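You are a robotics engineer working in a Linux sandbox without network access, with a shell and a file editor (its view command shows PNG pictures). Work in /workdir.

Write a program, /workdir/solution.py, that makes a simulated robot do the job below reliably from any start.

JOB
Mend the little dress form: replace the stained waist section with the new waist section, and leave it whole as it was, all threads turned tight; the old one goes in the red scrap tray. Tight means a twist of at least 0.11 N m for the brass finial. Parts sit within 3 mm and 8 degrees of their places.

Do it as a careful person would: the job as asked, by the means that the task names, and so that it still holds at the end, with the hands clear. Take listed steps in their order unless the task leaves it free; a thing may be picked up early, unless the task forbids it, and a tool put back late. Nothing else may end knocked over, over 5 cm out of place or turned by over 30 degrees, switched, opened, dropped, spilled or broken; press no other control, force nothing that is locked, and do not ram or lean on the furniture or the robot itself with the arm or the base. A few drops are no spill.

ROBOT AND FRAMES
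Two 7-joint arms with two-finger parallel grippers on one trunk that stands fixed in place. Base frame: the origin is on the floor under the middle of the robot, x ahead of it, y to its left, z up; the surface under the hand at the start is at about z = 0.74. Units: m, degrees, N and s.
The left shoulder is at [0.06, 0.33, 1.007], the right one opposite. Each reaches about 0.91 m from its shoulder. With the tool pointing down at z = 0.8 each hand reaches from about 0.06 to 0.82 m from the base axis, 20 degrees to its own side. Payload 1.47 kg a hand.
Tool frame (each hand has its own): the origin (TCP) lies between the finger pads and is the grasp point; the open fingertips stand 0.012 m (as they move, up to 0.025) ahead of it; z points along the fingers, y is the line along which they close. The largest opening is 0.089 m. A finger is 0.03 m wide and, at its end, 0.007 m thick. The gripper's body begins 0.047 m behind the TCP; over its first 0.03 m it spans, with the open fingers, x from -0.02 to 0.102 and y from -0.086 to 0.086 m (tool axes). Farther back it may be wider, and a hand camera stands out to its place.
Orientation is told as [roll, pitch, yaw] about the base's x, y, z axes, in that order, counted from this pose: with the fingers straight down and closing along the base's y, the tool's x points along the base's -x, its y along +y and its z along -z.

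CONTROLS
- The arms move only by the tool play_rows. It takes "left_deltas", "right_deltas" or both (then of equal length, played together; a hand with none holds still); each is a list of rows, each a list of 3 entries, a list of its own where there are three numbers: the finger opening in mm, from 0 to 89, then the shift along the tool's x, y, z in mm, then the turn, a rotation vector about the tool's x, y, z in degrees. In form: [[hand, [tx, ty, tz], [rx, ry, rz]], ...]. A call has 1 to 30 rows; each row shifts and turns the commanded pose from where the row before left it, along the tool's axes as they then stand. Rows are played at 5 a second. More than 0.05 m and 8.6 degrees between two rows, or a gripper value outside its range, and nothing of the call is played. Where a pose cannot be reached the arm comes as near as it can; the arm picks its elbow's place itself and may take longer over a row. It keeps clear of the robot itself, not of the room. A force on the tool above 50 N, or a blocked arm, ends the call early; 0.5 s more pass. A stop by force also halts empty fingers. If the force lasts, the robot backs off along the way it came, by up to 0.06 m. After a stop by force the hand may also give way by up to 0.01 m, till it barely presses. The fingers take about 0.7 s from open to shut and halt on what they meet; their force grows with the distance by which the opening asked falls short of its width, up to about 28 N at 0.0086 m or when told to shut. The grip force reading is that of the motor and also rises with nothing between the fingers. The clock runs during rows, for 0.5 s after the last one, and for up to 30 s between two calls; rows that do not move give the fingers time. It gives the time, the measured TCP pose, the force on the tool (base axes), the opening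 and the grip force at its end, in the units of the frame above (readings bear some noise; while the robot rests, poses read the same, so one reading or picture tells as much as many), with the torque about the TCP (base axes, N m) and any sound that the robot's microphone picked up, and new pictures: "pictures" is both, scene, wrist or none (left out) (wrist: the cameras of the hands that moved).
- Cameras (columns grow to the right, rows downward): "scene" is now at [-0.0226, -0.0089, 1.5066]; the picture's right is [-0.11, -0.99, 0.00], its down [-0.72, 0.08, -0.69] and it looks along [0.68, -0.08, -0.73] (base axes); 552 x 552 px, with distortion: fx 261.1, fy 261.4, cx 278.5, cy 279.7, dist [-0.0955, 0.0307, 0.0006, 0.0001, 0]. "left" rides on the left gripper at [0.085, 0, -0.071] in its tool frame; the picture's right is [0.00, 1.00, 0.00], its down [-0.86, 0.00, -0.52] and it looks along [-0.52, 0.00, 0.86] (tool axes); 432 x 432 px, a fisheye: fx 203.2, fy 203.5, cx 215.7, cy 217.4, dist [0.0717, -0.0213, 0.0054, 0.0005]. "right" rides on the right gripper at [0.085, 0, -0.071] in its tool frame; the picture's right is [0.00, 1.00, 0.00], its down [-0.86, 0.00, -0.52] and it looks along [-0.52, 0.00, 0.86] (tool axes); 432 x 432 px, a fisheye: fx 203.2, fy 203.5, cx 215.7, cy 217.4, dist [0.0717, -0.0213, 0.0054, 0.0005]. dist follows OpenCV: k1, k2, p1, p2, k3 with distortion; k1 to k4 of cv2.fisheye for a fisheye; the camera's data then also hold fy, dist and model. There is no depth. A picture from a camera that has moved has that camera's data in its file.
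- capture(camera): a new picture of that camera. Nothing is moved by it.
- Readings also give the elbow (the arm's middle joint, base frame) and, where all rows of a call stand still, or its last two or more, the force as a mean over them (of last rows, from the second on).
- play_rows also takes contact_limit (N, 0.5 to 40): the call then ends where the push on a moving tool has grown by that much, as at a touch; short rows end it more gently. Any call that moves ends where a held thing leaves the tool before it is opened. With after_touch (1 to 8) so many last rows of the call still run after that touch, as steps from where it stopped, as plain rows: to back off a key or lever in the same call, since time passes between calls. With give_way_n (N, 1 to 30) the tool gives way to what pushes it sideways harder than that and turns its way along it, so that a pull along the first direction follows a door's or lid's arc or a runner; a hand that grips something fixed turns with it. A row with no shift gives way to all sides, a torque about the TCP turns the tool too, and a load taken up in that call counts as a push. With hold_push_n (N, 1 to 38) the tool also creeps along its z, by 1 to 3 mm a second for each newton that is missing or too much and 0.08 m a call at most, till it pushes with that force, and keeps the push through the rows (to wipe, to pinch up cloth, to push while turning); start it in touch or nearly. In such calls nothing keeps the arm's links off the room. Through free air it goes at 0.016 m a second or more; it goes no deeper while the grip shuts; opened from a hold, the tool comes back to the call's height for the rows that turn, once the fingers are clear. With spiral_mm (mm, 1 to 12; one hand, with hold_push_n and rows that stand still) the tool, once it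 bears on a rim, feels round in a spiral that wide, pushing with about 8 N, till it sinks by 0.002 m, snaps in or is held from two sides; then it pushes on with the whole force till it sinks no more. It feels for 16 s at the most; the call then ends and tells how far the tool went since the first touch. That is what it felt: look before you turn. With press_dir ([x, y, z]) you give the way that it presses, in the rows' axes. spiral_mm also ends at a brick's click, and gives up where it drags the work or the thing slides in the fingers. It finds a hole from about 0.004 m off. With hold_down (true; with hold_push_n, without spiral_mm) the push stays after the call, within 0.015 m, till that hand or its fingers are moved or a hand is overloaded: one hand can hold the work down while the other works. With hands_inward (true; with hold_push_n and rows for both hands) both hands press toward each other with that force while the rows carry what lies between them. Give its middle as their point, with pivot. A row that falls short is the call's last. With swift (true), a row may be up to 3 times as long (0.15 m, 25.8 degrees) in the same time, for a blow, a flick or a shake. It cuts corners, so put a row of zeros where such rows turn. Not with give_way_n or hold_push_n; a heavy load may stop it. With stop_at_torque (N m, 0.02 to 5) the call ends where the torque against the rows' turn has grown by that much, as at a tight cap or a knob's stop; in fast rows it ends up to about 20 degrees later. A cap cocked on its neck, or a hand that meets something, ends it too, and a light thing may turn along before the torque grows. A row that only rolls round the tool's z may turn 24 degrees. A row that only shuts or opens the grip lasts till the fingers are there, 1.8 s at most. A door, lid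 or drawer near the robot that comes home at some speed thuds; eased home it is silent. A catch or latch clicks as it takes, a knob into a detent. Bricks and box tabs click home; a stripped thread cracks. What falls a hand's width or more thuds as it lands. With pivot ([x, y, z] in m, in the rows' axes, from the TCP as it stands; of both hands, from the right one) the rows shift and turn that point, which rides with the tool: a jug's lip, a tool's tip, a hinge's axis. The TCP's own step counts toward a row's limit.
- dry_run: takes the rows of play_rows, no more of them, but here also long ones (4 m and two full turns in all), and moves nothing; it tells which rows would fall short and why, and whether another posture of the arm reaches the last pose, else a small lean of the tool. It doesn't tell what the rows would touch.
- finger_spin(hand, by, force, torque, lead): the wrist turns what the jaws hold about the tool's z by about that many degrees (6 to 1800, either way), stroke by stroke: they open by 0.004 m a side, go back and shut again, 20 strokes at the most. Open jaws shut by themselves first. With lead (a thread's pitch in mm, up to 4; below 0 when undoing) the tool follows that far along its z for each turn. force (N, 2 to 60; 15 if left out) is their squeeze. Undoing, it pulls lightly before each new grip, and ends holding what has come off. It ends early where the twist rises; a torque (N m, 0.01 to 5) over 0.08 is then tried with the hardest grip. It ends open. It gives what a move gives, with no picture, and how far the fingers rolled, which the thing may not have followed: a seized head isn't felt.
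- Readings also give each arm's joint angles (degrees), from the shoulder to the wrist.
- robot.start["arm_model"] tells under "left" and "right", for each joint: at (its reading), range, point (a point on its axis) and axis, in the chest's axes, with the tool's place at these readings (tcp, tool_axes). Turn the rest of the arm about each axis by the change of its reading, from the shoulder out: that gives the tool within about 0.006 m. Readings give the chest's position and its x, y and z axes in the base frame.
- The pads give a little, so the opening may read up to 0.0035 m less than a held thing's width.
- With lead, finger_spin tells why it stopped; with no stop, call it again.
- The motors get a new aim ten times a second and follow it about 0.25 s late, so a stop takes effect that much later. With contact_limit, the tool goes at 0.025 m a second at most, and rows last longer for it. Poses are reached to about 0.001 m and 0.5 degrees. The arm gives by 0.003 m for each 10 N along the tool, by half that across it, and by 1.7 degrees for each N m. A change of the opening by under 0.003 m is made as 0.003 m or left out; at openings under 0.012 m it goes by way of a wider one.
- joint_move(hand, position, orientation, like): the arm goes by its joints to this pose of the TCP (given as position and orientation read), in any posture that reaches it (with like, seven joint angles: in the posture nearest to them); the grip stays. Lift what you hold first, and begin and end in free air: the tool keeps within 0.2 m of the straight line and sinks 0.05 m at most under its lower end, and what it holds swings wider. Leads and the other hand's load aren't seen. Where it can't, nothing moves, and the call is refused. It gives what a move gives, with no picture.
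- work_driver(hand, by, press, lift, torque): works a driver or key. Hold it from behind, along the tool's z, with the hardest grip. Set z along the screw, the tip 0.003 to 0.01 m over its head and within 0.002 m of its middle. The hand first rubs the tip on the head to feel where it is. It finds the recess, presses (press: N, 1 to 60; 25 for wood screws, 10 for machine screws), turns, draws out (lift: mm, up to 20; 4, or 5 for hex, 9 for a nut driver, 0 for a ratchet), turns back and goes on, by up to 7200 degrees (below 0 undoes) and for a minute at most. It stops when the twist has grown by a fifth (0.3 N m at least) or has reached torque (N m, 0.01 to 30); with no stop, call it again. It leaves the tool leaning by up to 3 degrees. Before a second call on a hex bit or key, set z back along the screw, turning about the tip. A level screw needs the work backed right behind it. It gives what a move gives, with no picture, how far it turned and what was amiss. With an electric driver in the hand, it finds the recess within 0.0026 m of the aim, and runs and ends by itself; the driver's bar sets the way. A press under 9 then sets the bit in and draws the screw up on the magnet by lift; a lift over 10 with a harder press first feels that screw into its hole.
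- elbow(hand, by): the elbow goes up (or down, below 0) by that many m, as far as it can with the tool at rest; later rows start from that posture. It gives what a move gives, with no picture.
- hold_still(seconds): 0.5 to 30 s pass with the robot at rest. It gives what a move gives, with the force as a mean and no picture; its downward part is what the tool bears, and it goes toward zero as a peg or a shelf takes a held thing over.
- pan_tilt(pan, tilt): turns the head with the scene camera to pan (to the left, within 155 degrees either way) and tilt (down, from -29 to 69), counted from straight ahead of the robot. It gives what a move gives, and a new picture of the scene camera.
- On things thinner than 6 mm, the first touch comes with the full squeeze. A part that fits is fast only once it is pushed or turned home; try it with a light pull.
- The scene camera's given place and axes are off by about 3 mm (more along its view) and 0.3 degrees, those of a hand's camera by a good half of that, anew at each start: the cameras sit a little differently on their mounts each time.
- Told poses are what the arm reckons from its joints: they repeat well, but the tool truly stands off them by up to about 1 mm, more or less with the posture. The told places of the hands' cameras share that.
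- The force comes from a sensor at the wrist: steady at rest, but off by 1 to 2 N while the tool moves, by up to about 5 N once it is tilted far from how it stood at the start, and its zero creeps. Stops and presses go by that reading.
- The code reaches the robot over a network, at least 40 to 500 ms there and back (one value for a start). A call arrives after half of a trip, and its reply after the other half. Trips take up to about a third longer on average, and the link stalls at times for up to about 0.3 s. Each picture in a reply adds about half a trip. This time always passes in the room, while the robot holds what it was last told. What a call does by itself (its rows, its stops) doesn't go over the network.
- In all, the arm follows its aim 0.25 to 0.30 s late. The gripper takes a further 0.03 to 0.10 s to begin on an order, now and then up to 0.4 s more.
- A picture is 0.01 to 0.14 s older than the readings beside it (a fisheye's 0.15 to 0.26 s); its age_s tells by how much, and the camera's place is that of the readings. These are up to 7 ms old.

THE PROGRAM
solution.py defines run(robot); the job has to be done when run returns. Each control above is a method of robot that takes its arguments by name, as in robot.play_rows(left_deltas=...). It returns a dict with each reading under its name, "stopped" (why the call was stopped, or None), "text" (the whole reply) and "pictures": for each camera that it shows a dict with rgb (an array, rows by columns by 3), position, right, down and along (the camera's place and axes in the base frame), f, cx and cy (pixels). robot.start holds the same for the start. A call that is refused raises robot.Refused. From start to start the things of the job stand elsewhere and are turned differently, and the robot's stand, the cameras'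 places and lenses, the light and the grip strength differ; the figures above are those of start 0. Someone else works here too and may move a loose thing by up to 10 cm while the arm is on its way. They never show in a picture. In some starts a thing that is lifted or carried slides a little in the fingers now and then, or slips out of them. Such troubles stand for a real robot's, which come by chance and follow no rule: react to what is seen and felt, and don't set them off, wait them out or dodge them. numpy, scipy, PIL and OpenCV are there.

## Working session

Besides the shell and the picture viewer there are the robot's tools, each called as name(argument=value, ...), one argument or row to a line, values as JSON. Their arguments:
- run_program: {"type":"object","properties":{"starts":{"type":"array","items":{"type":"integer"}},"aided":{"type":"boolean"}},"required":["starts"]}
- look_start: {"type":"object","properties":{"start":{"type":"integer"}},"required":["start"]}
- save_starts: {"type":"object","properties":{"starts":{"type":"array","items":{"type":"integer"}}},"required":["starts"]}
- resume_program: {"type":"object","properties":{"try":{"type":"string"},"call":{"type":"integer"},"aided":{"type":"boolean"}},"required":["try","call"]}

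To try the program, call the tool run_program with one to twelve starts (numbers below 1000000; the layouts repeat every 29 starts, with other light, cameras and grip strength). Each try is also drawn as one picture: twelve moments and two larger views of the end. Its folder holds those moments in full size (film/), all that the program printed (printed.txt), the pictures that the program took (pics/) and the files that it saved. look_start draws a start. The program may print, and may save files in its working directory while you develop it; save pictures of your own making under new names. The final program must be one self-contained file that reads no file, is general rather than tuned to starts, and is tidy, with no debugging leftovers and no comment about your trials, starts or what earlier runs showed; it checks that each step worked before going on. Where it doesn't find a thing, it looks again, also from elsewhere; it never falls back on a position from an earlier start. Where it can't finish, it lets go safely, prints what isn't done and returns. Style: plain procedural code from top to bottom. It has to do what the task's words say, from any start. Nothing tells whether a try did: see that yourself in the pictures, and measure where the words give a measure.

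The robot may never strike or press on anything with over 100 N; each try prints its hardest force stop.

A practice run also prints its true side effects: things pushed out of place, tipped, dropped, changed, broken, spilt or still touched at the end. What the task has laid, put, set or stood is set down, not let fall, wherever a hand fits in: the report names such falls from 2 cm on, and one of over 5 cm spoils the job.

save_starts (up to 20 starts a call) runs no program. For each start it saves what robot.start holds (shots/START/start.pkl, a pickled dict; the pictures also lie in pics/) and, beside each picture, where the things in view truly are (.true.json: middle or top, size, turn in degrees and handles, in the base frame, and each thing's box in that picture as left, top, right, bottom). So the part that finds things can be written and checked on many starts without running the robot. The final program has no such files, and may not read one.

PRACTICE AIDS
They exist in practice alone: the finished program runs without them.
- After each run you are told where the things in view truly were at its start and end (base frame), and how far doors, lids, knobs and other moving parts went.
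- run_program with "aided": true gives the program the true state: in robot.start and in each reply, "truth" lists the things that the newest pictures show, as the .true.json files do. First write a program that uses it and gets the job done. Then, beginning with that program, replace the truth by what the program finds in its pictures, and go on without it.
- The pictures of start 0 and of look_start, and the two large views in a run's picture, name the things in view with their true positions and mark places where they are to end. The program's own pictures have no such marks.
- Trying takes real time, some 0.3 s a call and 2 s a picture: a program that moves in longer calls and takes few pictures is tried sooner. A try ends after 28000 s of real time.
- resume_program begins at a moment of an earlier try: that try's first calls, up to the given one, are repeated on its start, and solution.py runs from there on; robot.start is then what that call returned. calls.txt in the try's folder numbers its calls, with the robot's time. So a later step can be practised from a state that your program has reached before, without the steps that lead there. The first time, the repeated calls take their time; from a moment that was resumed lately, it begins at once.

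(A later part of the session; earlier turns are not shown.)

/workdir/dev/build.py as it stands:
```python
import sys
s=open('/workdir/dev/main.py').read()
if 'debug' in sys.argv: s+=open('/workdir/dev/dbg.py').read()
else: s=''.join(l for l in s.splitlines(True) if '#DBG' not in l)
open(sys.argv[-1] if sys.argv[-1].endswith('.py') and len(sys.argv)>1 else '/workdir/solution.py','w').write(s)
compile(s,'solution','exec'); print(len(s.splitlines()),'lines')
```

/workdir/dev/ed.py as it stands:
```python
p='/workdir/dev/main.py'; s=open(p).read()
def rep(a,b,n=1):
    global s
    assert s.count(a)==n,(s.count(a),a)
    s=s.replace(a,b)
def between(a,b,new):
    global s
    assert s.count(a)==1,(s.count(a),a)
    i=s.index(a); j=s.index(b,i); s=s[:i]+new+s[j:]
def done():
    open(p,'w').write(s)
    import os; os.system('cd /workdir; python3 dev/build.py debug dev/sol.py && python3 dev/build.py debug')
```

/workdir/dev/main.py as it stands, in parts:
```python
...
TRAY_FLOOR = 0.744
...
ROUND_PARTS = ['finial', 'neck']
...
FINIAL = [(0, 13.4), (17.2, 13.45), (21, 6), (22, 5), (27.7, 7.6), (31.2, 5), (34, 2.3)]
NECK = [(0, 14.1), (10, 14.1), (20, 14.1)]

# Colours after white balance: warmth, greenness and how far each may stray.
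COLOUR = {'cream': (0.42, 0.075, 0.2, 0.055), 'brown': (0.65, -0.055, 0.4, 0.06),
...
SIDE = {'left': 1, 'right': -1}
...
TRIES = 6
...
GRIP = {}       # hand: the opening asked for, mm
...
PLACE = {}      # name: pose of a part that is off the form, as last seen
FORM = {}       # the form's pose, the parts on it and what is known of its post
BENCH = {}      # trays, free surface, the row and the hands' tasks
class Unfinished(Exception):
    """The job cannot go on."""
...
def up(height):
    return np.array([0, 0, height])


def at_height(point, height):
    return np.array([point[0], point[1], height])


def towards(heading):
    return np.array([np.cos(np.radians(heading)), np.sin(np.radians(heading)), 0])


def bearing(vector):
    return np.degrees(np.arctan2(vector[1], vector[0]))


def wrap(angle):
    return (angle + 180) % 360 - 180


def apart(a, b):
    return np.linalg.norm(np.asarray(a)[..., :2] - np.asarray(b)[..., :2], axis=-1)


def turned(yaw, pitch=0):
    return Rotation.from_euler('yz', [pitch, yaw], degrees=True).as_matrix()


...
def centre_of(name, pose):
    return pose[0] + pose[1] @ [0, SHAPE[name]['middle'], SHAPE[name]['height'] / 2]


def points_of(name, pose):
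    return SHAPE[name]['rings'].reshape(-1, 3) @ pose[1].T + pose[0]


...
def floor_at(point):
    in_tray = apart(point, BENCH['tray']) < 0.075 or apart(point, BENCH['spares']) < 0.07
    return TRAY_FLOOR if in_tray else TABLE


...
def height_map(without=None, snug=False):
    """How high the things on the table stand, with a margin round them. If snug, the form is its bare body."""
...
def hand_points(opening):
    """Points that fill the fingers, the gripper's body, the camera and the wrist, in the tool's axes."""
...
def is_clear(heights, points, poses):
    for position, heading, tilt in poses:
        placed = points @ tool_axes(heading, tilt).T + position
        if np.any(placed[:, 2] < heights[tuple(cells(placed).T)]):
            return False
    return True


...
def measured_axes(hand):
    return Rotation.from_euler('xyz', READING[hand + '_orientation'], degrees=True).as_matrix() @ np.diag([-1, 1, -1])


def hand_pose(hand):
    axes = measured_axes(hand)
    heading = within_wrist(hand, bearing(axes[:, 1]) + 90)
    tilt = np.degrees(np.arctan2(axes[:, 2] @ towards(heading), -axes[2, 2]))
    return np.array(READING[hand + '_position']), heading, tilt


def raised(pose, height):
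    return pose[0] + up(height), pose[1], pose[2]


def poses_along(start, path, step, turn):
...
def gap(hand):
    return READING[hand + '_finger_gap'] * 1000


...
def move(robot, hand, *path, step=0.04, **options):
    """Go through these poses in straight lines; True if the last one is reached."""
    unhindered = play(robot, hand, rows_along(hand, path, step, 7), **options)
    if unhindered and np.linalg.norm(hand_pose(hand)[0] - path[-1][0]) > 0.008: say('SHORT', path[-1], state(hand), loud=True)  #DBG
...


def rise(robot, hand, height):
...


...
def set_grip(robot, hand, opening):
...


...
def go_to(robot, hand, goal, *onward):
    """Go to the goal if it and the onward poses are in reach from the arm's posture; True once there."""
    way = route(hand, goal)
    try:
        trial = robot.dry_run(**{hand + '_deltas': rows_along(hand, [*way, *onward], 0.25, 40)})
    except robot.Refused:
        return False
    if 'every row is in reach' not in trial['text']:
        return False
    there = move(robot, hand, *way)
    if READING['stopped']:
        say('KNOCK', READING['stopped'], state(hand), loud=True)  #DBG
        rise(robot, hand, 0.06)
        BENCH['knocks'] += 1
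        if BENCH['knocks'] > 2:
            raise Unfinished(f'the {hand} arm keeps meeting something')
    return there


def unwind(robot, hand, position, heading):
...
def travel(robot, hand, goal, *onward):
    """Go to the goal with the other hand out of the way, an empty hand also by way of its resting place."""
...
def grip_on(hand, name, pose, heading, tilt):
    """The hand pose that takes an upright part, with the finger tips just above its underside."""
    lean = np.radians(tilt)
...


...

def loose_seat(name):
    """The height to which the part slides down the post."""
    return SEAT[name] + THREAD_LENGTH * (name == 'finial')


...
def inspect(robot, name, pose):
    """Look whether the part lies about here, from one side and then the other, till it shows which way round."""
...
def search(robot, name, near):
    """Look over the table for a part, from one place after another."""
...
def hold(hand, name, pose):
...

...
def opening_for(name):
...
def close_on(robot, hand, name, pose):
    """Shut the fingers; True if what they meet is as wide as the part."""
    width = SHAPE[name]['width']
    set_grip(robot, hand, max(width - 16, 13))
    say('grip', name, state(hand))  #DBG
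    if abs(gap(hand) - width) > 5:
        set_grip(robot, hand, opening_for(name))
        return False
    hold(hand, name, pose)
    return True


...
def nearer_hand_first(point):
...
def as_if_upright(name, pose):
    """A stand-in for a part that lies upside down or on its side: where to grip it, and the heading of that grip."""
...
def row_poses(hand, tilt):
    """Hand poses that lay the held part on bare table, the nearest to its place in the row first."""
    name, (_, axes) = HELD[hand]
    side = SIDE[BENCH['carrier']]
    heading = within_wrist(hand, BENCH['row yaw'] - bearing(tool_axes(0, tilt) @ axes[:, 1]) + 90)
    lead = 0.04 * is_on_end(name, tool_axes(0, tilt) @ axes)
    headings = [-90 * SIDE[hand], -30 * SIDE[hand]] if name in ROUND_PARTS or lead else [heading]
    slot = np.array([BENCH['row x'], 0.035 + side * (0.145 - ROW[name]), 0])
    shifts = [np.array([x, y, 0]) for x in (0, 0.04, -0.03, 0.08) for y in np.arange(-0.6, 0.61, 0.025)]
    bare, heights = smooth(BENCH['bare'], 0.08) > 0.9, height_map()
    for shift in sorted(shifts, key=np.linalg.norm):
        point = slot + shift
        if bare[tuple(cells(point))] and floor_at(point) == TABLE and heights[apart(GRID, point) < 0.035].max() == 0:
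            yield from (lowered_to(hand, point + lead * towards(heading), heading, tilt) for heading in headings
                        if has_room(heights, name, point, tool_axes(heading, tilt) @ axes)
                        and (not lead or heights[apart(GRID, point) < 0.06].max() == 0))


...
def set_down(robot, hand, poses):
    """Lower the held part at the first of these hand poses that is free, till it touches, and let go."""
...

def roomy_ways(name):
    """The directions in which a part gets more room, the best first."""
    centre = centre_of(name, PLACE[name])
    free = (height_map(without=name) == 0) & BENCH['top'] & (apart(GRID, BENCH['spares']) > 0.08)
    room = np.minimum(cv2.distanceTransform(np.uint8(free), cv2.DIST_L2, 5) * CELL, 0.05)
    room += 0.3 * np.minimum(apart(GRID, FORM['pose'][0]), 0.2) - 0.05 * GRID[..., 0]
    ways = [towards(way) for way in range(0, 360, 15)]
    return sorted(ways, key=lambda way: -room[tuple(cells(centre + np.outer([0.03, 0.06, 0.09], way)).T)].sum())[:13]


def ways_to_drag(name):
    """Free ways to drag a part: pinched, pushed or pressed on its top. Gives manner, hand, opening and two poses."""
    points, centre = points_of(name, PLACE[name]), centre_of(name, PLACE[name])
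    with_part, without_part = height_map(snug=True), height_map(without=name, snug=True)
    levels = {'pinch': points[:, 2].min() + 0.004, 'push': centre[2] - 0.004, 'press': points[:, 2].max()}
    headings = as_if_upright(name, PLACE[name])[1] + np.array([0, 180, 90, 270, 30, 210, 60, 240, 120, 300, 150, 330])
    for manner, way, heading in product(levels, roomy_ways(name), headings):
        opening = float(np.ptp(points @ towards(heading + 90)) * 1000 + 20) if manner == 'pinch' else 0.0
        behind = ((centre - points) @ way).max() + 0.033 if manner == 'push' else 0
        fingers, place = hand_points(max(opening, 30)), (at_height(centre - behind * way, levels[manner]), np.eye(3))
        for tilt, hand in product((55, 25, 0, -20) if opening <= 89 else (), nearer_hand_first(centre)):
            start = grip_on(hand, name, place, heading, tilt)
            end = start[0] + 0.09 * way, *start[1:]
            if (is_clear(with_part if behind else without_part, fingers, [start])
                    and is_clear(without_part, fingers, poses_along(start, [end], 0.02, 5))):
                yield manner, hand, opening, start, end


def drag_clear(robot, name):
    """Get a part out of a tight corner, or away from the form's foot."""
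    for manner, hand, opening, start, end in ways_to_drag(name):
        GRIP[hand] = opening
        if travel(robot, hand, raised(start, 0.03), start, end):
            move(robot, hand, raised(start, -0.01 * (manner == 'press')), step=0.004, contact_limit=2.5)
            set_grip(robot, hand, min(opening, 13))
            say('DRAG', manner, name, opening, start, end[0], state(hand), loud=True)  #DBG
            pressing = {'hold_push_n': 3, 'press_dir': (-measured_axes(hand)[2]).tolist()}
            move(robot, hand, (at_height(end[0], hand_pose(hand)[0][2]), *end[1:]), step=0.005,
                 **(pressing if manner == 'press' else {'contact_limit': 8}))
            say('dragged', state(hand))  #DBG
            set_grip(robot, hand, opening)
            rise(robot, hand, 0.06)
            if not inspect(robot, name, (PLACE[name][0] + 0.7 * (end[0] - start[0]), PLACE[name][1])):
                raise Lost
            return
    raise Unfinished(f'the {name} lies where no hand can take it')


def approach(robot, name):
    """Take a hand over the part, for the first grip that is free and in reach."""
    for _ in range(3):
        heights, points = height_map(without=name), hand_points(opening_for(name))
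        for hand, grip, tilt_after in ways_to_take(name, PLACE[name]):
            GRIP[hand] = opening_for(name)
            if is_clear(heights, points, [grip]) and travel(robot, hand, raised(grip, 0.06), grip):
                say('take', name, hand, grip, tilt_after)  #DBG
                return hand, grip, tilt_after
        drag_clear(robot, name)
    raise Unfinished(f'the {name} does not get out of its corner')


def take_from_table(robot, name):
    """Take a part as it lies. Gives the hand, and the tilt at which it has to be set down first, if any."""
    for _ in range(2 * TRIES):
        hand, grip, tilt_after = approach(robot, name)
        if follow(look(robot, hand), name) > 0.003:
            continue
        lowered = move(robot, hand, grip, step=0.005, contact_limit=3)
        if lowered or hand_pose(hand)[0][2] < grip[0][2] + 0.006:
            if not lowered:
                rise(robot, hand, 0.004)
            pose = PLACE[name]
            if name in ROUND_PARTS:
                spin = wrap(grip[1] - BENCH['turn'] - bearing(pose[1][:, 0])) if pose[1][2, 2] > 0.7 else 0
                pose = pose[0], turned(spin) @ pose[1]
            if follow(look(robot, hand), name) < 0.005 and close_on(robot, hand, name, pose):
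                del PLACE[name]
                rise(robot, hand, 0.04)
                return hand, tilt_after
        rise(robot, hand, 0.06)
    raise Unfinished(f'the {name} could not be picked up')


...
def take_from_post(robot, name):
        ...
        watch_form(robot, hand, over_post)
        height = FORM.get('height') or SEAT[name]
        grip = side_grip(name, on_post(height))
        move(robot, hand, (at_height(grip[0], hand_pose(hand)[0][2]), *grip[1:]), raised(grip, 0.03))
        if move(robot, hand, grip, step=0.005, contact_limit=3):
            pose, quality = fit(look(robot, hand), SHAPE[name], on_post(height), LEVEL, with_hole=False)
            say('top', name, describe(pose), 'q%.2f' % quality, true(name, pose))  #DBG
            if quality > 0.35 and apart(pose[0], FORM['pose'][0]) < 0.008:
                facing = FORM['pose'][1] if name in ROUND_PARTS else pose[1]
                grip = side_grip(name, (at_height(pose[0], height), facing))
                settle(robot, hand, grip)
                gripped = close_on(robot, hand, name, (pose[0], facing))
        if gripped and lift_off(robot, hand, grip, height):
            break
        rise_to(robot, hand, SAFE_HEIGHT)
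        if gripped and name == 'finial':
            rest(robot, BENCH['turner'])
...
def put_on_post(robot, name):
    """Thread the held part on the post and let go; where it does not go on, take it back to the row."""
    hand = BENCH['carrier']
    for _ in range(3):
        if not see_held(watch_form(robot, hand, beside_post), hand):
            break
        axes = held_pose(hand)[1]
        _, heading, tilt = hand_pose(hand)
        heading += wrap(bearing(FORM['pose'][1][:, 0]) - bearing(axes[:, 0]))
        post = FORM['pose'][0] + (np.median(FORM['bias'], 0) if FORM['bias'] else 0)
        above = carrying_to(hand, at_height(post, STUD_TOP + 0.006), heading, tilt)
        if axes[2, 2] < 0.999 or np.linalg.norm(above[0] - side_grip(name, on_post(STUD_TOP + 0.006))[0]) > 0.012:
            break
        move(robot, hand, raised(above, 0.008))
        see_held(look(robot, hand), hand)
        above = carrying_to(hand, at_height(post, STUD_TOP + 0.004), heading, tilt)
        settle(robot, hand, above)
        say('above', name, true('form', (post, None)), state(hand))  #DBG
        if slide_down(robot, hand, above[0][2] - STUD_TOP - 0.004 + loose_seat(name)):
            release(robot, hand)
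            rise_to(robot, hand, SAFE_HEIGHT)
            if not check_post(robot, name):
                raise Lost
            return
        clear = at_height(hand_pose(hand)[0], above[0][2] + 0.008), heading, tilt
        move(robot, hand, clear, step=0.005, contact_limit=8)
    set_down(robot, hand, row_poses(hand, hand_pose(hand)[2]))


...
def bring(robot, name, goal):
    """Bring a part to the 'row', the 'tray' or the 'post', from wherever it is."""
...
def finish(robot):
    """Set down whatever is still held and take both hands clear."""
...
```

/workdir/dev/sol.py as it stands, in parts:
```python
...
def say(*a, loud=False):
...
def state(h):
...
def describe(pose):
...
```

View /workdir/tmp/v.png

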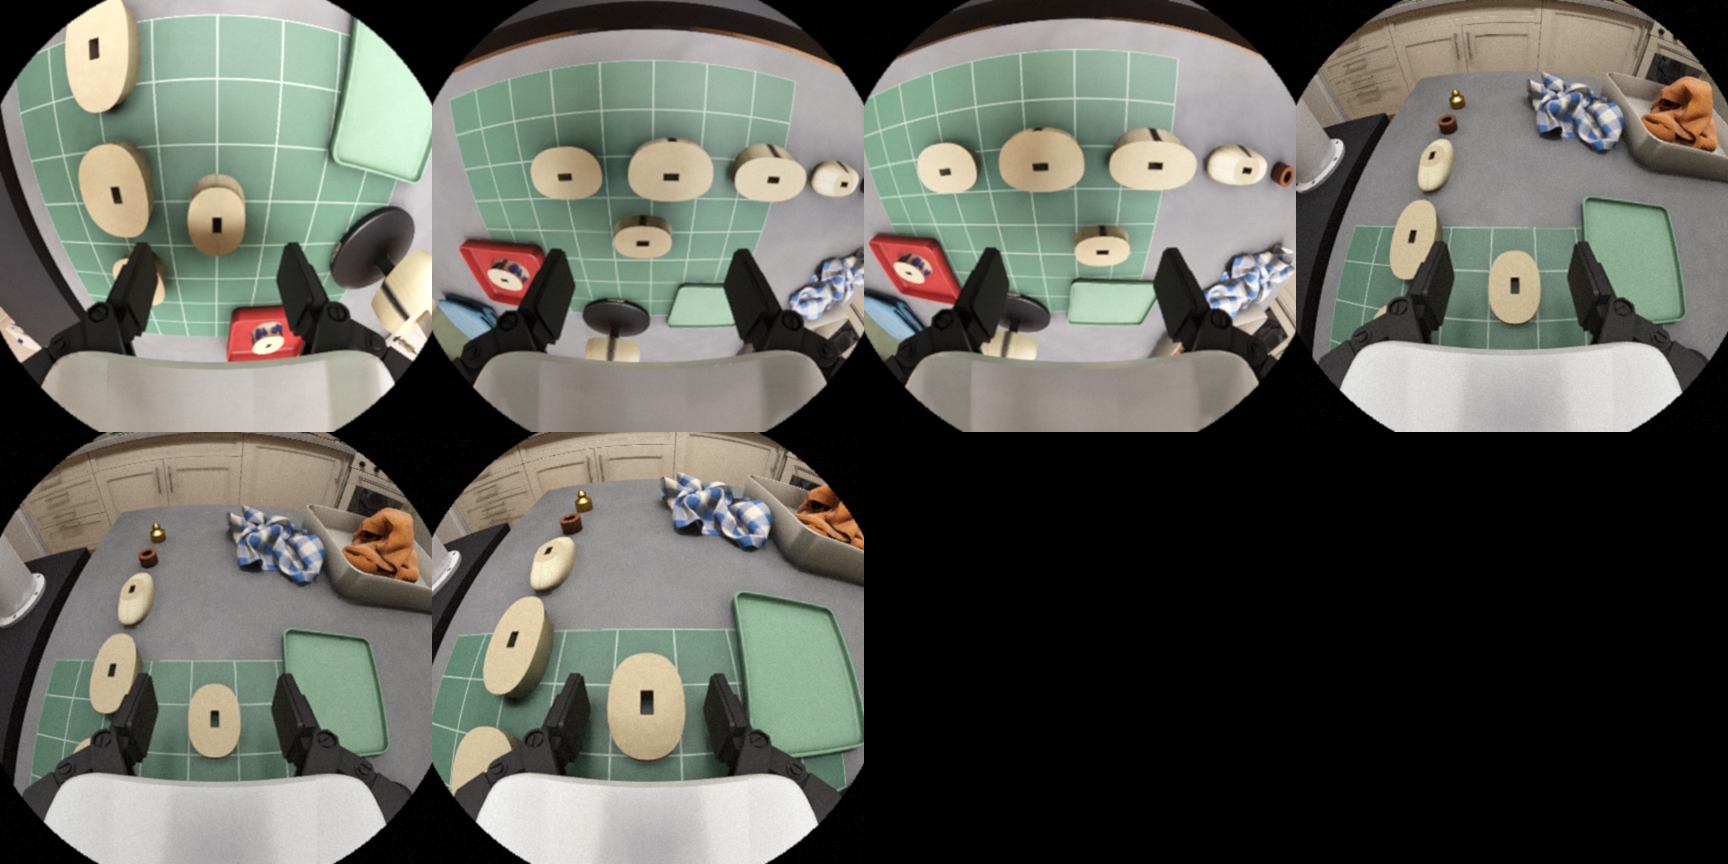

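```bash
cd /workdir && cp dev/main.py dev/main_076.py && cat > dev/z4.py <<'EOF'
import ed; from ed import *
# neck facets
rep('''NECK = [(0, 14.1), (10, 14.1), (20, 14.1)]
''','''NECK = [(0, 14.1), (10, 14.1), (20, 14.1)]
NECK_FACETS = 16
''')
rep('''def loose_seat(name):''','''def facing_on_post(name):
    """A part's axes on the post. The neck's go through its flats, as it rolls in a grip on its corners."""
    return turned(180 / NECK_FACETS * SIDE[BENCH['carrier']] * (name == 'neck')) @ FORM['pose'][1]


def loose_seat(name):''')
rep("facing = FORM['pose'][1] if name in ROUND_PARTS else pose[1]","facing = facing_on_post(name) if name in ROUND_PARTS else pose[1]")
rep("heading += wrap(bearing(FORM['pose'][1][:, 0]) - bearing(axes[:, 0]))","heading += wrap(bearing(facing_on_post(name)[:, 0]) - bearing(axes[:, 0]))")
# out of trays
rep("    set_grip(robot, hand, opening_for(name))\n\n\ndef carrying_to","    set_grip(robot, hand, max(opening_for(name), gap(hand) + 18))\n\n\ndef carrying_to")
rep("""    headings = [-90 * SIDE[hand], -30 * SIDE[hand]] if name in ROUND_PARTS or lead else [heading]
""","""    any_way_round = name in ROUND_PARTS or lead or abs(axes[1, 1]) < 0.9
    headings = [-90 * SIDE[hand], -30 * SIDE[hand]] if any_way_round else [heading]
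""")
between('def ways_to_drag(name):','def approach(robot, name):','''def ways_to_drag(name):
    """Free ways to shift a part: pinched, pushed or pressed on its top. Gives manner, hand, opening and two poses.

    From a tray, which would come along, the part is lifted if that can be done.
    """
    points, centre = points_of(name, PLACE[name]), centre_of(name, PLACE[name])
    with_part, without_part = height_map(snug=True), height_map(without=name, snug=True)
    levels = {'pinch': points[:, 2].min() + 0.004, 'push': centre[2] - 0.004, 'press': points[:, 2].max()}
    headings = as_if_upright(name, PLACE[name])[1] + np.array([0, 180, 90, 270, 30, 210, 60, 240, 120, 300, 150, 330])
    in_tray = floor_at(centre) == TRAY_FLOOR
    moves = [('pinch', up(1))] * int(in_tray) + list(product(levels, roomy_ways(name)))
    for (manner, way), heading in product(moves, headings):
        opening = float(np.ptp(points @ towards(heading + 90)) * 1000 + 20) if manner == 'pinch' else 0.0
        behind = ((centre - points) @ way).max() + 0.033 if manner == 'push' else 0
        fingers, place = hand_points(max(opening, 30)), (at_height(centre - behind * way, levels[manner]), np.eye(3))
        for tilt, hand in product((55, 25, 0, -20) if opening <= 89 else (), nearer_hand_first(centre)):
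            start = grip_on(hand, name, place, heading, tilt)
            end = start[0] + (0.04 if in_tray else 0.09) * way, *start[1:]
            if (is_clear(with_part if behind else without_part, fingers, [start])
                    and is_clear(without_part, fingers, poses_along(start, [end], 0.02, 5))):
                yield manner, hand, opening, start, end


def drag_clear(robot, name):
    """Get a part out of a tight corner, or away from the form's foot."""
    for manner, hand, opening, start, end in ways_to_drag(name):
        GRIP[hand] = opening
        if travel(robot, hand, raised(start, 0.03), start, end):
            move(robot, hand, raised(start, -0.01 * (manner == 'press')), step=0.004, contact_limit=2.5)
            set_grip(robot, hand, min(opening, 13))
            say('DRAG', manner, name, opening, start, end[0], state(hand), loud=True)  #DBG
            if end[0][2] > start[0][2]:
                hold(hand, name, PLACE.pop(name))
                rise(robot, hand, 0.04)
                return set_down(robot, hand, row_poses(hand, start[2]))
            pressing = {'hold_push_n': 3, 'press_dir': (-measured_axes(hand)[2]).tolist()}
            move(robot, hand, (at_height(end[0], hand_pose(hand)[0][2]), *end[1:]), step=0.005,
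                 **(pressing if manner == 'press' else {'contact_limit': 8}))
            say('dragged', state(hand))  #DBG
            set_grip(robot, hand, opening)
            rise(robot, hand, 0.06)
            if not inspect(robot, name, (PLACE[name][0] + 0.7 * (end[0] - start[0]), PLACE[name][1])):
                raise Lost
            return None
    raise Unfinished(f'the {name} lies where no hand can take it')


def check_neighbours(robot, name):
    """Find again the parts that lie near this one, which may have been shifted."""
    for other, pose in list(PLACE.items()):
        if other != name and apart(pose[0], PLACE[name][0]) < 0.15 and not inspect(robot, other, pose):
            search(robot, other, pose[0])


''')
rep('''    for _ in range(2 * TRIES):
        hand, grip, tilt_after = approach(robot, name)''','''    misses = 0
    for _ in range(2 * TRIES):
        hand, grip, tilt_after = approach(robot, name)''')
rep('''        rise(robot, hand, 0.06)
    raise Unfinished(f'the {name} could not be picked up')''','''        rise(robot, hand, 0.06)
        misses += 1
        if misses == 2:
            check_neighbours(robot, name)
        elif misses == 4:
            drag_clear(robot, name)
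    raise Unfinished(f'the {name} could not be picked up')''')
done()
EOF
cd dev && python3 z4.py; cd ..; cat dev/y3.py | head -30; cat > dev/y4.py <<'EOF'
def go(robot):
    bring(robot, 'finial', 'row')
    print('finial', describe(PLACE['finial']))
    bring(robot, 'neck', 'row')
    finish(robot)
EOF
python3 dev/res.py dev/y4.py 076_start4004:183.4 076_start4004:212.5
```

```text
1562 lines
1562 lines

def drop_at_foot(robot, name, way, distance, height):
    take(robot, name); hand = BENCH['carrier']
    _, heading, tilt = hand_pose(hand)
    goal = carrying_to(hand, at_height(FORM['pose'][0] + distance * towards(way), height), heading, tilt)
    move(robot, hand, (at_height(goal[0], hand_pose(hand)[0][2]), *goal[1:])); move(robot, hand, goal, step=0.01, contact_limit=2)
    release(robot, hand); play(robot, hand, still(hand, 5))
    rise_to(robot, hand, SAFE_HEIGHT)
    look(robot, hand); say('DROPPED', _TRUTH.get(_full(name)))
    recover(robot, name)
def go(robot):
    for name, step in (('shoulder', (180, 0.074, 0.785)), ('chest', (160, 0.076, 0.785)), ('bust', (200, 0.078, 0.785)), ('rib', (175, 0.068, 0.785))):
        try:
            if step: drop_at_foot(robot, name, *step)
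            else: recover(robot, name)
            bring(robot, name, 'row')
        except Lost:
            recover(robot, name); bring(robot, name, 'row')
        except Unfinished as reason:
            say('FAILED', reason, loud=True)
    finish(robot)
076_start4004 t 183.4 call ['117', '183.4', 's', 'play_rows']
076_start4004 t 212.5 call ['137', '212.5', 's', 'play_rows']
```

resume_program(
  try="076_start4004",
  call=117,
  aided=true,
)

```text
start 4004: the program ran to its end; ended at 184 s after 0 calls; force stops 0; side effects: none; picture: runs/077_start4004/film.png
truly, at the start (base frame, m): dress form foot middle [0.471, -0.019, 0.86], turned -79.0 degrees; seat section middle [0.473, -0.019, 0.806], turned -79.0 degrees; hip section middle [0.473, -0.019, 0.828], turned -79.0 degrees; new waist section middle [0.562, 0.165, 0.755], turned -91.0 degrees; rib section middle [0.468, -0.02, 0.872], turned -79.0 degrees; bust section middle [0.466, -0.02, 0.894], turned -79.0 degrees; chest section middle [0.467, -0.02, 0.916], turned -79.0 degrees; shoulder section middle [0.471, -0.019, 0.938], turned -79.0 degrees; neck block middle [0.471, -0.019, 0.959], turned -79.0 degrees; brass finial middle [0.471, -0.019, 0.986], turned -79.0 degrees; stained waist section middle [0.471, -0.019, 0.85], turned -79.0 degrees; red scrap tray top [0.523, -0.198, 0.744], turned -104.0 degrees; red scrap tray middle [0.523, -0.198, 0.752], turned -104.0 degrees
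truly, at the end (base frame, m): dress form foot middle [0.471, -0.019, 0.86], turned -79.0 degrees; seat section middle [0.473, -0.019, 0.806], turned -79.0 degrees; hip section middle [0.473, -0.019, 0.828], turned -79.0 degrees; new waist section middle [0.563, 0.17, 0.755], turned -90.0 degrees; rib section middle [0.468, -0.02, 0.872], turned -79.0 degrees; bust section middle [0.466, -0.02, 0.894], turned -79.0 degrees; chest section middle [0.467, -0.02, 0.916], turned -79.0 degrees; shoulder section middle [0.471, -0.019, 0.938], turned -79.0 degrees; neck block middle [0.472, -0.019, 0.959], turned -77.0 degrees; brass finial middle [0.599, 0.144, 0.758], turned 128.0 degrees; stained waist section middle [0.471, -0.019, 0.85], turned -79.0 degrees; red scrap tray top [0.523, -0.198, 0.744], turned -104.0 degrees; green spares tray middle [0.562, 0.165, 0.746], turned -91.0 degrees; red scrap tray middle [0.523, -0.198, 0.752], turned -104.0 degrees; patched orange t-shirt middle [0.756, 0.371, 0.778], its own corners (two of the hem, then the upper outer ends) [[0.786, 0.348, 0.745], [0.728, 0.359, 0.745], [0.661, 0.339, 0.745], [0.806, 0.414, 0.745]], the middle of its top edge [0.721, 0.375, 0.804], 17% lying open; mending basket middle [0.745, 0.365, 0.767], turned -90.0 degrees
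                     ~~~~~~~~~~~~~~~^^^^^^^^^^^^^
  File "solution.py", line 1262, in take_from_table
    hand, grip, tilt_after = approach(robot, name)
                             ~~~~~~~~^^^^^^^^^^^^^
  File "solution.py", line 1249, in approach
    for hand, grip, tilt_after in ways_to_take(name, PLACE[name]):
                                                     ~~~~~^^^^^^
KeyError: 'finial'
```

resume_program(
  try="076_start4004",
  call=137,
  aided=true,
)

```text
start 4004: the program ran to its end; ended at 213 s after 0 calls; force stops 0; side effects: none; picture: runs/078_start4004/film.png
truly, at the start (base frame, m): dress form foot middle [0.471, -0.019, 0.86], turned -79.0 degrees; seat section middle [0.473, -0.019, 0.806], turned -79.0 degrees; hip section middle [0.473, -0.019, 0.828], turned -79.0 degrees; new waist section middle [0.562, 0.165, 0.755], turned -91.0 degrees; rib section middle [0.468, -0.02, 0.872], turned -79.0 degrees; bust section middle [0.466, -0.02, 0.894], turned -79.0 degrees; chest section middle [0.467, -0.02, 0.916], turned -79.0 degrees; shoulder section middle [0.471, -0.019, 0.938], turned -79.0 degrees; neck block middle [0.471, -0.019, 0.959], turned -79.0 degrees; brass finial middle [0.471, -0.019, 0.986], turned -79.0 degrees; stained waist section middle [0.471, -0.019, 0.85], turned -79.0 degrees; red scrap tray top [0.523, -0.198, 0.744], turned -104.0 degrees; red scrap tray middle [0.523, -0.198, 0.752], turned -104.0 degrees
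truly, at the end (base frame, m): dress form foot middle [0.471, -0.019, 0.86], turned -79.0 degrees; seat section middle [0.473, -0.019, 0.806], turned -79.0 degrees; hip section middle [0.473, -0.019, 0.828], turned -79.0 degrees; new waist section middle [0.635, 0.116, 0.755], turned -91.0 degrees; rib section middle [0.468, -0.02, 0.872], turned -79.0 degrees; bust section middle [0.466, -0.02, 0.894], turned -79.0 degrees; chest section middle [0.467, -0.02, 0.916], turned -79.0 degrees; shoulder section middle [0.471, -0.019, 0.938], turned -79.0 degrees; neck block middle [0.472, -0.019, 0.959], turned -77.0 degrees; brass finial middle [0.672, 0.105, 0.758], turned 159.0 degrees; stained waist section middle [0.471, -0.019, 0.85], turned -79.0 degrees; red scrap tray top [0.523, -0.198, 0.744], turned -104.0 degrees; green spares tray middle [0.635, 0.111, 0.746], turned -92.0 degrees; red scrap tray middle [0.523, -0.198, 0.752], turned -104.0 degrees; patched orange t-shirt middle [0.756, 0.371, 0.778], its own corners (two of the hem, then the upper outer ends) [[0.786, 0.348, 0.745], [0.728, 0.359, 0.745], [0.661, 0.339, 0.745], [0.806, 0.414, 0.745]], the middle of its top edge [0.721, 0.375, 0.804], 17% lying open; mending basket middle [0.745, 0.365, 0.767], turned -90.0 degrees
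                     ~~~~~~~~~~~~~~~^^^^^^^^^^^^^
  File "solution.py", line 1262, in take_from_table
    hand, grip, tilt_after = approach(robot, name)
                             ~~~~~~~~^^^^^^^^^^^^^
  File "solution.py", line 1249, in approach
    for hand, grip, tilt_after in ways_to_take(name, PLACE[name]):
                                                     ~~~~~^^^^^^
KeyError: 'finial'
```

```bash
cd /workdir && cat > dev/y4.py <<'EOF'
def go(robot):
    search(robot, 'finial', hand_pose('left')[0])
    bring(robot, 'finial', 'row')
    print('finial', describe(PLACE['finial']))
    bring(robot, 'neck', 'row')
    finish(robot)
EOF
python3 dev/res.py dev/y4.py 076_start4004:183.4 076_start4004:212.5
```

```text
076_start4004 t 183.4 call ['117', '183.4', 's', 'play_rows']
076_start4004 t 212.5 call ['137', '212.5', 's', 'play_rows']
```

resume_program(
  try="076_start4004",
  call=117,
  aided=true,
)

```text
start 4004: the program ran to its end; ended at 244 s after 161 calls; force stops 0; side effects: form finial is still touched; picture: runs/079_start4004/film.png
truly, at the start (base frame, m): dress form foot middle [0.471, -0.019, 0.86], turned -79.0 degrees; seat section middle [0.473, -0.019, 0.806], turned -79.0 degrees; hip section middle [0.473, -0.019, 0.828], turned -79.0 degrees; new waist section middle [0.562, 0.165, 0.755], turned -91.0 degrees; rib section middle [0.468, -0.02, 0.872], turned -79.0 degrees; bust section middle [0.466, -0.02, 0.894], turned -79.0 degrees; chest section middle [0.467, -0.02, 0.916], turned -79.0 degrees; shoulder section middle [0.471, -0.019, 0.938], turned -79.0 degrees; neck block middle [0.471, -0.019, 0.959], turned -79.0 degrees; brass finial middle [0.471, -0.019, 0.986], turned -79.0 degrees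; stained waist section middle [0.471, -0.019, 0.85], turned -79.0 degrees; red scrap tray top [0.523, -0.198, 0.744], turned -104.0 degrees; red scrap tray middle [0.523, -0.198, 0.752], turned -104.0 degrees
truly, at the end (base frame, m): dress form foot middle [0.471, -0.019, 0.86], turned -79.0 degrees; seat section middle [0.473, -0.019, 0.806], turned -79.0 degrees; hip section middle [0.473, -0.019, 0.828], turned -79.0 degrees; new waist section middle [0.553, 0.164, 0.755], turned -89.0 degrees; rib section middle [0.468, -0.02, 0.872], turned -79.0 degrees; bust section middle [0.466, -0.02, 0.894], turned -79.0 degrees; chest section middle [0.467, -0.02, 0.916], turned -79.0 degrees; shoulder section middle [0.471, -0.019, 0.938], turned -79.0 degrees; neck block middle [0.472, -0.019, 0.959], turned -77.0 degrees; brass finial middle [0.59, 0.154, 0.793], turned 149.0 degrees; stained waist section middle [0.471, -0.019, 0.85], turned -79.0 degrees; red scrap tray top [0.523, -0.198, 0.744], turned -104.0 degrees; green spares tray middle [0.555, 0.155, 0.746], turned -93.0 degrees; pressing cloth middle [0.519, 0.391, 0.756], its own corners [[0.473, 0.496, 0.741], [0.46, 0.35, 0.74], [0.577, 0.337, 0.741], [0.589, 0.486, 0.741]], 30% lying open; mending basket middle [0.745, 0.365, 0.767], turned -90.0 degrees; patched orange t-shirt middle [0.756, 0.371, 0.778], its own corners (two of the hem, then the upper outer ends) [[0.786, 0.348, 0.745], [0.728, 0.359, 0.745], [0.661, 0.339, 0.745], [0.806, 0.414, 0.745]], the middle of its top edge [0.721, 0.375, 0.804], 17% lying open
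210 DRAG pinch finial 57.29486
                                                             ~~~~~~~~~~~~~~~~~~~~~~~~~~~~~~~~~~~~~~~^^
    return umr_maximum(a, axis, None, out, keepdims, initial, where)
ValueError: zero-size array to reduction operation maximum which has no identity
```

resume_program(
  try="076_start4004",
  call=137,
  aided=true,
)

```text
start 4004: the program ran to its end; ended at 452 s after 255 calls; force stops 0; side effects: none; picture: runs/080_start4004/film.png
truly, at the start (base frame, m): dress form foot middle [0.471, -0.019, 0.86], turned -79.0 degrees; seat section middle [0.473, -0.019, 0.806], turned -79.0 degrees; hip section middle [0.473, -0.019, 0.828], turned -79.0 degrees; new waist section middle [0.562, 0.165, 0.755], turned -91.0 degrees; rib section middle [0.468, -0.02, 0.872], turned -79.0 degrees; bust section middle [0.466, -0.02, 0.894], turned -79.0 degrees; chest section middle [0.467, -0.02, 0.916], turned -79.0 degrees; shoulder section middle [0.471, -0.019, 0.938], turned -79.0 degrees; neck block middle [0.471, -0.019, 0.959], turned -79.0 degrees; brass finial middle [0.471, -0.019, 0.986], turned -79.0 degrees; stained waist section middle [0.471, -0.019, 0.85], turned -79.0 degrees; red scrap tray top [0.523, -0.198, 0.744], turned -104.0 degrees; red scrap tray middle [0.523, -0.198, 0.752], turned -104.0 degrees
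truly, at the end (base frame, m): dress form foot middle [0.471, -0.019, 0.86], turned -79.0 degrees; seat section middle [0.473, -0.019, 0.806], turned -80.0 degrees; hip section middle [0.473, -0.019, 0.828], turned -81.0 degrees; new waist section middle [0.636, 0.029, 0.755], turned -101.0 degrees; rib section middle [0.468, -0.02, 0.872], turned -81.0 degrees; bust section middle [0.466, -0.02, 0.894], turned -81.0 degrees; chest section middle [0.467, -0.02, 0.916], turned -81.0 degrees; shoulder section middle [0.471, -0.019, 0.938], turned -82.0 degrees; neck block middle [0.471, -0.02, 0.959], turned -80.0 degrees; brass finial middle [0.678, 0.012, 0.758], turned 121.0 degrees; stained waist section middle [0.471, -0.019, 0.85], turned -81.0 degrees; red scrap tray top [0.523, -0.198, 0.744], turned -104.0 degrees; green spares tray middle [0.642, 0.023, 0.746], turned -99.0 degrees; red scrap tray middle [0.523, -0.198, 0.752], turned -104.0 degrees; patched orange t-shirt middle [0.756, 0.371, 0.778], its own corners (two of the hem, then the upper outer ends) [[0.786, 0.348, 0.745], [0.728, 0.359, 0.745], [0.661, 0.339, 0.745], [0.806, 0.414, 0.745]], the middle of its top edge [0.721, 0.375, 0.804], 17% lying open; mending basket middle [0.745, 0.365, 0.767], turned -90.0 degrees
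312 SHORT (([0.6682, 0.098 , 0
324 SHORT (([0.6682, 0.098 , 0
348 DRAG press finial 0.0 (([0
352 SHORT (([0.7579, 0.1082, 0
385 DRAG pinch finial 46.89999
425 DRAG pinch finial 46.89999
ble(robot, name)
                       ~~~~~~~~~~~~~~~^^^^^^^^^^^^^
  File "solution.py", line 1262, in take_from_table
    hand, grip, tilt_after = approach(robot, name)
                             ~~~~~~~~^^^^^^^^^^^^^
  File "solution.py", line 1255, in approach
    raise Unfinished(f'the {name} does not get out of its corner')
<run_path>.Unfinished: the finial does not get out of its corner
```

```bash
cd /workdir && for d in $(ls -d runs/*_start4004 | tail -2); do echo == $d; cut -c1-200 $d/log.txt; done
```

```text
== runs/079_start4004
188 search finial [('[0.5834 0.1321 0.7634] yaw 33 up -0.48', (0.8))]
195 inspect finial [0.5862 0.1354 0.7569] yaw 38 up 0.00 q0.67 -1 | err [ 0.7  1.8 -1.1] true yaw 128.0 tilt 90
195 ---- finial row
210 DRAG pinch finial 57.29486372867058 (([0.6042, 0.1439, 0.7774]), (-202.40603927192905), 25) [0.6042 0.1439 0.8174] l[0.6044 0.1426 0.782 ] -202/25 F[0.9, 0.2, 6.4] M[0.07, 0.0, -0.04] g21.8
211 CRASH Traceback (most recent call last):
  File "solution.py", line 1578, in run
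    try: go(robot)
         ~~^^^^^^^
  File "solution.py", line 1565, in go
    bring(robot, 'finial', 'row')
    ~~~~~^^^^^^^^^^^^^^^^^^^^^^^^
  File "solution.py", line 1435, in bring
    take(robot, name)
    ~~~~^^^^^^^^^^^^^
  File "solution.py", line 1344, in take
    hand, tilt_after = take_from_table(robot, name)
                       ~~~~~~~~~~~~~~~^^^^^^^^^^^^^
  File "solution.py", line 1262, in take_from_table
    hand, grip, tilt_after = approach(robot, name)
                             ~~~~~~~~^^^^^^^^^^^^^
  File "solution.py", line 1254, in approach
    drag_clear(robot, name)
    ~~~~~~~~~~^^^^^^^^^^^^^
  File "solution.py", line 1225, in drag_clear
    return set_down(robot, hand, row_poses(hand, start[2]))
  File "solution.py", line 1155, in set_down
    for pose in poses:
                ^^^^^
  File "solution.py", line 1127, in row_poses
    if bare[tuple(cells(point))] and floor_at(point) == TABLE and heights[apart(GRID, point) < 0.035].max() == 0:
                                                                  ~~~~~~~~~~~~~~~~~~~~~~~~~~~~~~~~~~~~~~~^^
    return umr_maximum(a, axis, None, out, keepdims, initial, where)
ValueError: zero-size  to reduction operation maximum which has no identity

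211 END
== runs/080_start4004
218 search finial [('[0.6732 0.0855 0.7537] yaw 87 up 0.00', (0.53))]
227 inspect finial [0.6636 0.09   0.7554] yaw 70 up 0.00 q0.81 -1 | err [-2.5  0.9 -2.6] true yaw 159.0 tilt 90
227 ---- finial row
240 take finial left (([0.6726, 0.1144, 0.7701]), (69.74757365166192), -30) 60
241 follow finial [0.6653 0.0907 0.759 ] yaw 69 up 0.00 q0.82 | err [-0.6  1.6  1. ] true yaw 159.0 tilt 90
246 take finial left (([0.6747, 0.115 , 0.7701]), (68.85266847204838), -30) 60
247 follow finial [0.6655 0.0909 0.7592] yaw 69 up 0.00 q0.80 | err [-0.5  1.8  1.2] true yaw 159.0 tilt 90
263 inspect new waist [0.6077 0.1292 0.7448] yaw 172 up 1.00 q0.25 0 | err [-27.3  12.9   0.8] true yaw -91.0 tilt 0
272 inspect new waist [0.6303 0.1275 0.7663] yaw 180 up -0.98 q0.24 0 | err [-6.3 13.5  0.6] true yaw -91.0 tilt 0
280 search new waist [('[0.6351 0.1147 0.7395] yaw 91 up 1.00', (0.89)), ('[0.8079 0.5839 0.7409] yaw -170 up 1.00', (0.47)), ('[0.7362 0.5869 0.7405] yaw 178 up 1.00', (0.42)), ('[0.4371 0.5859 0.741
289 inspect new waist [0.6359 0.1169 0.7451] yaw 87 up 1.00 q0.74 1 | err [0.6 0.9 1.1] true yaw -91.0 tilt 0
312 SHORT (([0.6682, 0.098 , 0.8246]), (69.15131516086086), 55) r[0.6756 0.0967 0.8396] 69/56 F[-0.7, 0.1, -0.7] M[0.05, -0.09, -0.09] g0.0
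324 SHORT (([0.6682, 0.098 , 0.8246]), (69.15131516086086), 55) r[0.6771 0.0957 0.8368] 69/56 F[-0.5, 0.0, -0.5] M[0.03, -0.06, -0.05] g0.0
348 DRAG press finial 0.0 (([0.6679, 0.1082, 0.7964]), (-200.84868483913914), -20) [0.7579 0.1082 0.7964] l[0.6684 0.1079 0.7966] -201/-20 F[-0.5, 1.2, 2.5] M[-0.04, -0.01, -0.02] g0.0
352 SHORT (([0.7579, 0.1082, 0.7966]), (-200.84868483913914), -20) l[0.7576 0.1085 0.7829] -201/-20 F[-0.4, 0.2, 0.2] M[-0.02, -0.03, 0.0] g0.0
352 dragged l[0.7576 0.1085 0.7829] -201/-20 F[-0.4, 0.2, 0.2] M[-0.02, -0.03, 0.0] g0.0
369 inspect finial [0.6927 0.0855 0.7633] yaw 50 up -0.48 q0.84 1 | err [ 0.3 -2.1 -0.9] true yaw 94.0 tilt 119
385 DRAG pinch finial 46.89999999999998 (([0.6992, 0.0932, 0.7771]), (49.835458119958105), 25) [0.6992 0.0032 0.7771] l[0.7003 0.0915 0.799 ] 50/25 F[-1.1, -0.4, 7.2] M[-0.04, -0.1, 0.01] g15.2
387    TEXT stopped in row 3 (left hand): the held thing left the tool; the commanded pose is now the measured one []
387 dragged l[0.6993 0.078  0.7992] 50/25 F[-1.2, 0.1, 1.0] M[0.02, -0.09, -0.03] g13.7
406 inspect finial [0.6914 0.0812 0.7599] yaw 28 up -0.48 q0.86 0 | err [ 0.5 -1.8 -6.4] true yaw 122.0 tilt 90
425 DRAG pinch finial 46.89999999999998 (([0.7002, 0.0859, 0.7737]), (28.23088764893032), 25) [ 0.6769 -0.001   0.7737] l[0.7014 0.0855 0.7974] 28/25 F[0.5, -1.2, 5.2] M[-0.12, -0.09, -0.02] g13.3
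429 dragged l[0.6773 0.0014 0.7963] 29/25 F[-1.3, 2.1, 4.7] M[0.04, -0.09, -0.05] g13.3
452 inspect finial [0.6635 0.0001 0.755 ] yaw 30 up 0.00 q0.78 -1 | err [ 0.2 -3.3 -3. ] true yaw 121.0 tilt 90
452 CRASH Traceback (most recent call last):
  File "solution.py", line 1578, in run
    try: go(robot)
         ~~^^^^^^^
  File "solution.py", line 1565, in go
    bring(robot, 'finial', 'row')
    ~~~~~^^^^^^^^^^^^^^^^^^^^^^^^
  File "solution.py", line 1435, in bring
    take(robot, name)
    ~~~~^^^^^^^^^^^^^
  File "solution.py", line 1344, in take
    hand, tilt_after = take_from_table(robot, name)
                       ~~~~~~~~~~~~~~~^^^^^^^^^^^^^
  File "solution.py", line 1262, in take_from_table
    hand, grip, tilt_after = approach(robot, name)
                             ~~~~~~~~^^^^^^^^^^^^^
  File "solution.py", line 1255, in approach
    raise Unfinished(f'the {name} does not get out of its corner')
<run_path>.Unfinished: the finial does not get out of its corner

452 END
```

```bash
cd /workdir && cat > dev/z5.py <<'EOF'
import ed; from ed import *
between('def ways_to_drag(name):','def check_neighbours(robot, name):','''def ways_to_drag(name, distance):
    """Free ways to drag a part: pinched, pushed or pressed on its top. Gives manner, hand, opening and two poses."""
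    points, centre = points_of(name, PLACE[name]), centre_of(name, PLACE[name])
    with_part, without_part = height_map(snug=True), height_map(without=name, snug=True)
    levels = {'pinch': points[:, 2].min() + 0.004, 'push': centre[2] - 0.004, 'press': points[:, 2].max()}
    headings = as_if_upright(name, PLACE[name])[1] + np.array([0, 180, 90, 270, 30, 210, 60, 240, 120, 300, 150, 330])
    for manner, way, heading in product(levels, roomy_ways(name), headings):
        opening = pinch_opening(name, heading) if manner == 'pinch' else 0.0
        behind = ((centre - points) @ way).max() + 0.033 if manner == 'push' else 0
        fingers, place = hand_points(max(opening, 30)), (at_height(centre - behind * way, levels[manner]), np.eye(3))
        for tilt, hand in product((55, 25, 0, -20) if opening <= 89 else (), nearer_hand_first(centre)):
            start = grip_on(hand, name, place, heading, tilt)
            end = start[0] + distance * way, *start[1:]
            if (is_clear(with_part if behind else without_part, fingers, [start])
                    and is_clear(without_part, fingers, poses_along(start, [end], 0.02, 5))):
                yield manner, hand, opening, start, end


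def lift_from_tray(robot, name):
    """Pinch a part whichever way there is room and lay it in the row; False if there is no such way."""
    heights, way = height_map(without=name), as_if_upright(name, PLACE[name])[1]
    centre = at_height(centre_of(name, PLACE[name]), points_of(name, PLACE[name])[:, 2].min() + 0.004)
    for tilt, swing, hand in product((0, 25, -20), (0, 90, 30, -30, 60, -60), nearer_hand_first(centre)):
        heading = wrap(2 * (way + swing + 70 * SIDE[hand])) / 2 - 70 * SIDE[hand]
        opening, grip = pinch_opening(name, heading), grip_on(hand, name, (centre, np.eye(3)), heading, tilt)
        if opening <= 89 and is_clear(heights, hand_points(opening), [grip]):
            GRIP[hand] = opening
            if travel(robot, hand, raised(grip, 0.04), grip):
                move(robot, hand, grip, step=0.004, contact_limit=2.5)
                set_grip(robot, hand, 13)
                say('LIFT', name, opening, grip, state(hand), loud=True)  #DBG
                hold(hand, name, PLACE.pop(name))
                rise(robot, hand, 0.04)
                set_down(robot, hand, row_poses(hand, tilt))
                return True
    return False


def drag_clear(robot, name):
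    """Get a part out of a tight corner, or away from the form's foot. A tray may come along, so there it is lifted."""
    in_tray = floor_at(centre_of(name, PLACE[name])) == TRAY_FLOOR
    if in_tray and lift_from_tray(robot, name):
        return
    for manner, hand, opening, start, end in ways_to_drag(name, 0.03 if in_tray else 0.09):
        GRIP[hand] = opening
        if travel(robot, hand, raised(start, 0.03), start, end):
            move(robot, hand, raised(start, -0.01 * (manner == 'press')), step=0.004, contact_limit=2.5)
            set_grip(robot, hand, min(opening, 13))
            say('DRAG', manner, name, opening, start, end[0], state(hand), loud=True)  #DBG
            pressing = {'hold_push_n': 3, 'press_dir': (-measured_axes(hand)[2]).tolist()}
            move(robot, hand, (at_height(end[0], hand_pose(hand)[0][2]), *end[1:]), step=0.005,
                 **(pressing if manner == 'press' else {'contact_limit': 8}))
            say('dragged', state(hand))  #DBG
            set_grip(robot, hand, opening)
            rise(robot, hand, 0.06)
            if not inspect(robot, name, (PLACE[name][0] + 0.7 * (end[0] - start[0]), PLACE[name][1])):
                raise Lost
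            return
    raise Unfinished(f'the {name} lies where no hand can take it')


''')
rep('''def roomy_ways(name):''','''def pinch_opening(name, heading):
    return float(np.ptp(points_of(name, PLACE[name]) @ towards(heading + 90)) * 1000 + 20)


def roomy_ways(name):''')
rep('''    shifts = [np.array([x, y, 0]) for x in (0, 0.04, -0.03, 0.08) for y in np.arange(-0.6, 0.61, 0.025)]
''','''    shifts = [np.array([x, y, 0]) for x in (0, 0.04, -0.03, 0.08) for y in np.arange(-0.6, 0.61, 0.025)
              if abs(slot[1] + y) < 0.58]
''')
rep("headings = [-90 * SIDE[hand], -30 * SIDE[hand]] if any_way_round else [heading]","headings = [-90 * SIDE[hand], -30 * SIDE[hand], hand_pose(hand)[1]] if any_way_round else [heading]")
done()
EOF
cd dev && python3 z5.py; cd ..; python3 dev/res.py dev/y4.py 076_start4004:183.4 076_start4004:212.5
```

```text
1581 lines
1581 lines
076_start4004 t 183.4 call ['117', '183.4', 's', 'play_rows']
076_start4004 t 212.5 call ['137', '212.5', 's', 'play_rows']
```

resume_program(
  try="076_start4004",
  call=117,
  aided=true,
)

```text
start 4004: the program ran to its end; ended at 337 s after 161 calls; force stops 0; side effects: none; picture: runs/081_start4004/film.png
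truly, at the start (base frame, m): dress form foot middle [0.471, -0.019, 0.86], turned -79.0 degrees; seat section middle [0.473, -0.019, 0.806], turned -79.0 degrees; hip section middle [0.473, -0.019, 0.828], turned -79.0 degrees; new waist section middle [0.562, 0.165, 0.755], turned -91.0 degrees; rib section middle [0.468, -0.02, 0.872], turned -79.0 degrees; bust section middle [0.466, -0.02, 0.894], turned -79.0 degrees; chest section middle [0.467, -0.02, 0.916], turned -79.0 degrees; shoulder section middle [0.471, -0.019, 0.938], turned -79.0 degrees; neck block middle [0.471, -0.019, 0.959], turned -79.0 degrees; brass finial middle [0.471, -0.019, 0.986], turned -79.0 degrees; stained waist section middle [0.471, -0.019, 0.85], turned -79.0 degrees; red scrap tray top [0.523, -0.198, 0.744], turned -104.0 degrees; red scrap tray middle [0.523, -0.198, 0.752], turned -104.0 degrees
truly, at the end (base frame, m): dress form foot middle [0.471, -0.019, 0.86], turned -79.0 degrees; seat section middle [0.473, -0.019, 0.806], turned -79.0 degrees; hip section middle [0.473, -0.019, 0.828], turned -79.0 degrees; new waist section middle [0.557, 0.162, 0.755], turned -91.0 degrees; rib section middle [0.468, -0.02, 0.872], turned -79.0 degrees; bust section middle [0.466, -0.02, 0.894], turned -79.0 degrees; chest section middle [0.467, -0.02, 0.916], turned -79.0 degrees; shoulder section middle [0.471, -0.019, 0.938], turned -79.0 degrees; neck block middle [0.318, -0.317, 0.75], turned -101.0 degrees; brass finial middle [0.321, -0.387, 0.757], turned -135.0 degrees; stained waist section middle [0.471, -0.019, 0.85], turned -79.0 degrees; red scrap tray top [0.523, -0.198, 0.744], turned -104.0 degrees
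202 LIFT finial 57.29486372867
finial [ 0.3223 -0.385   0.74  ] yaw -91 up 1.00
```

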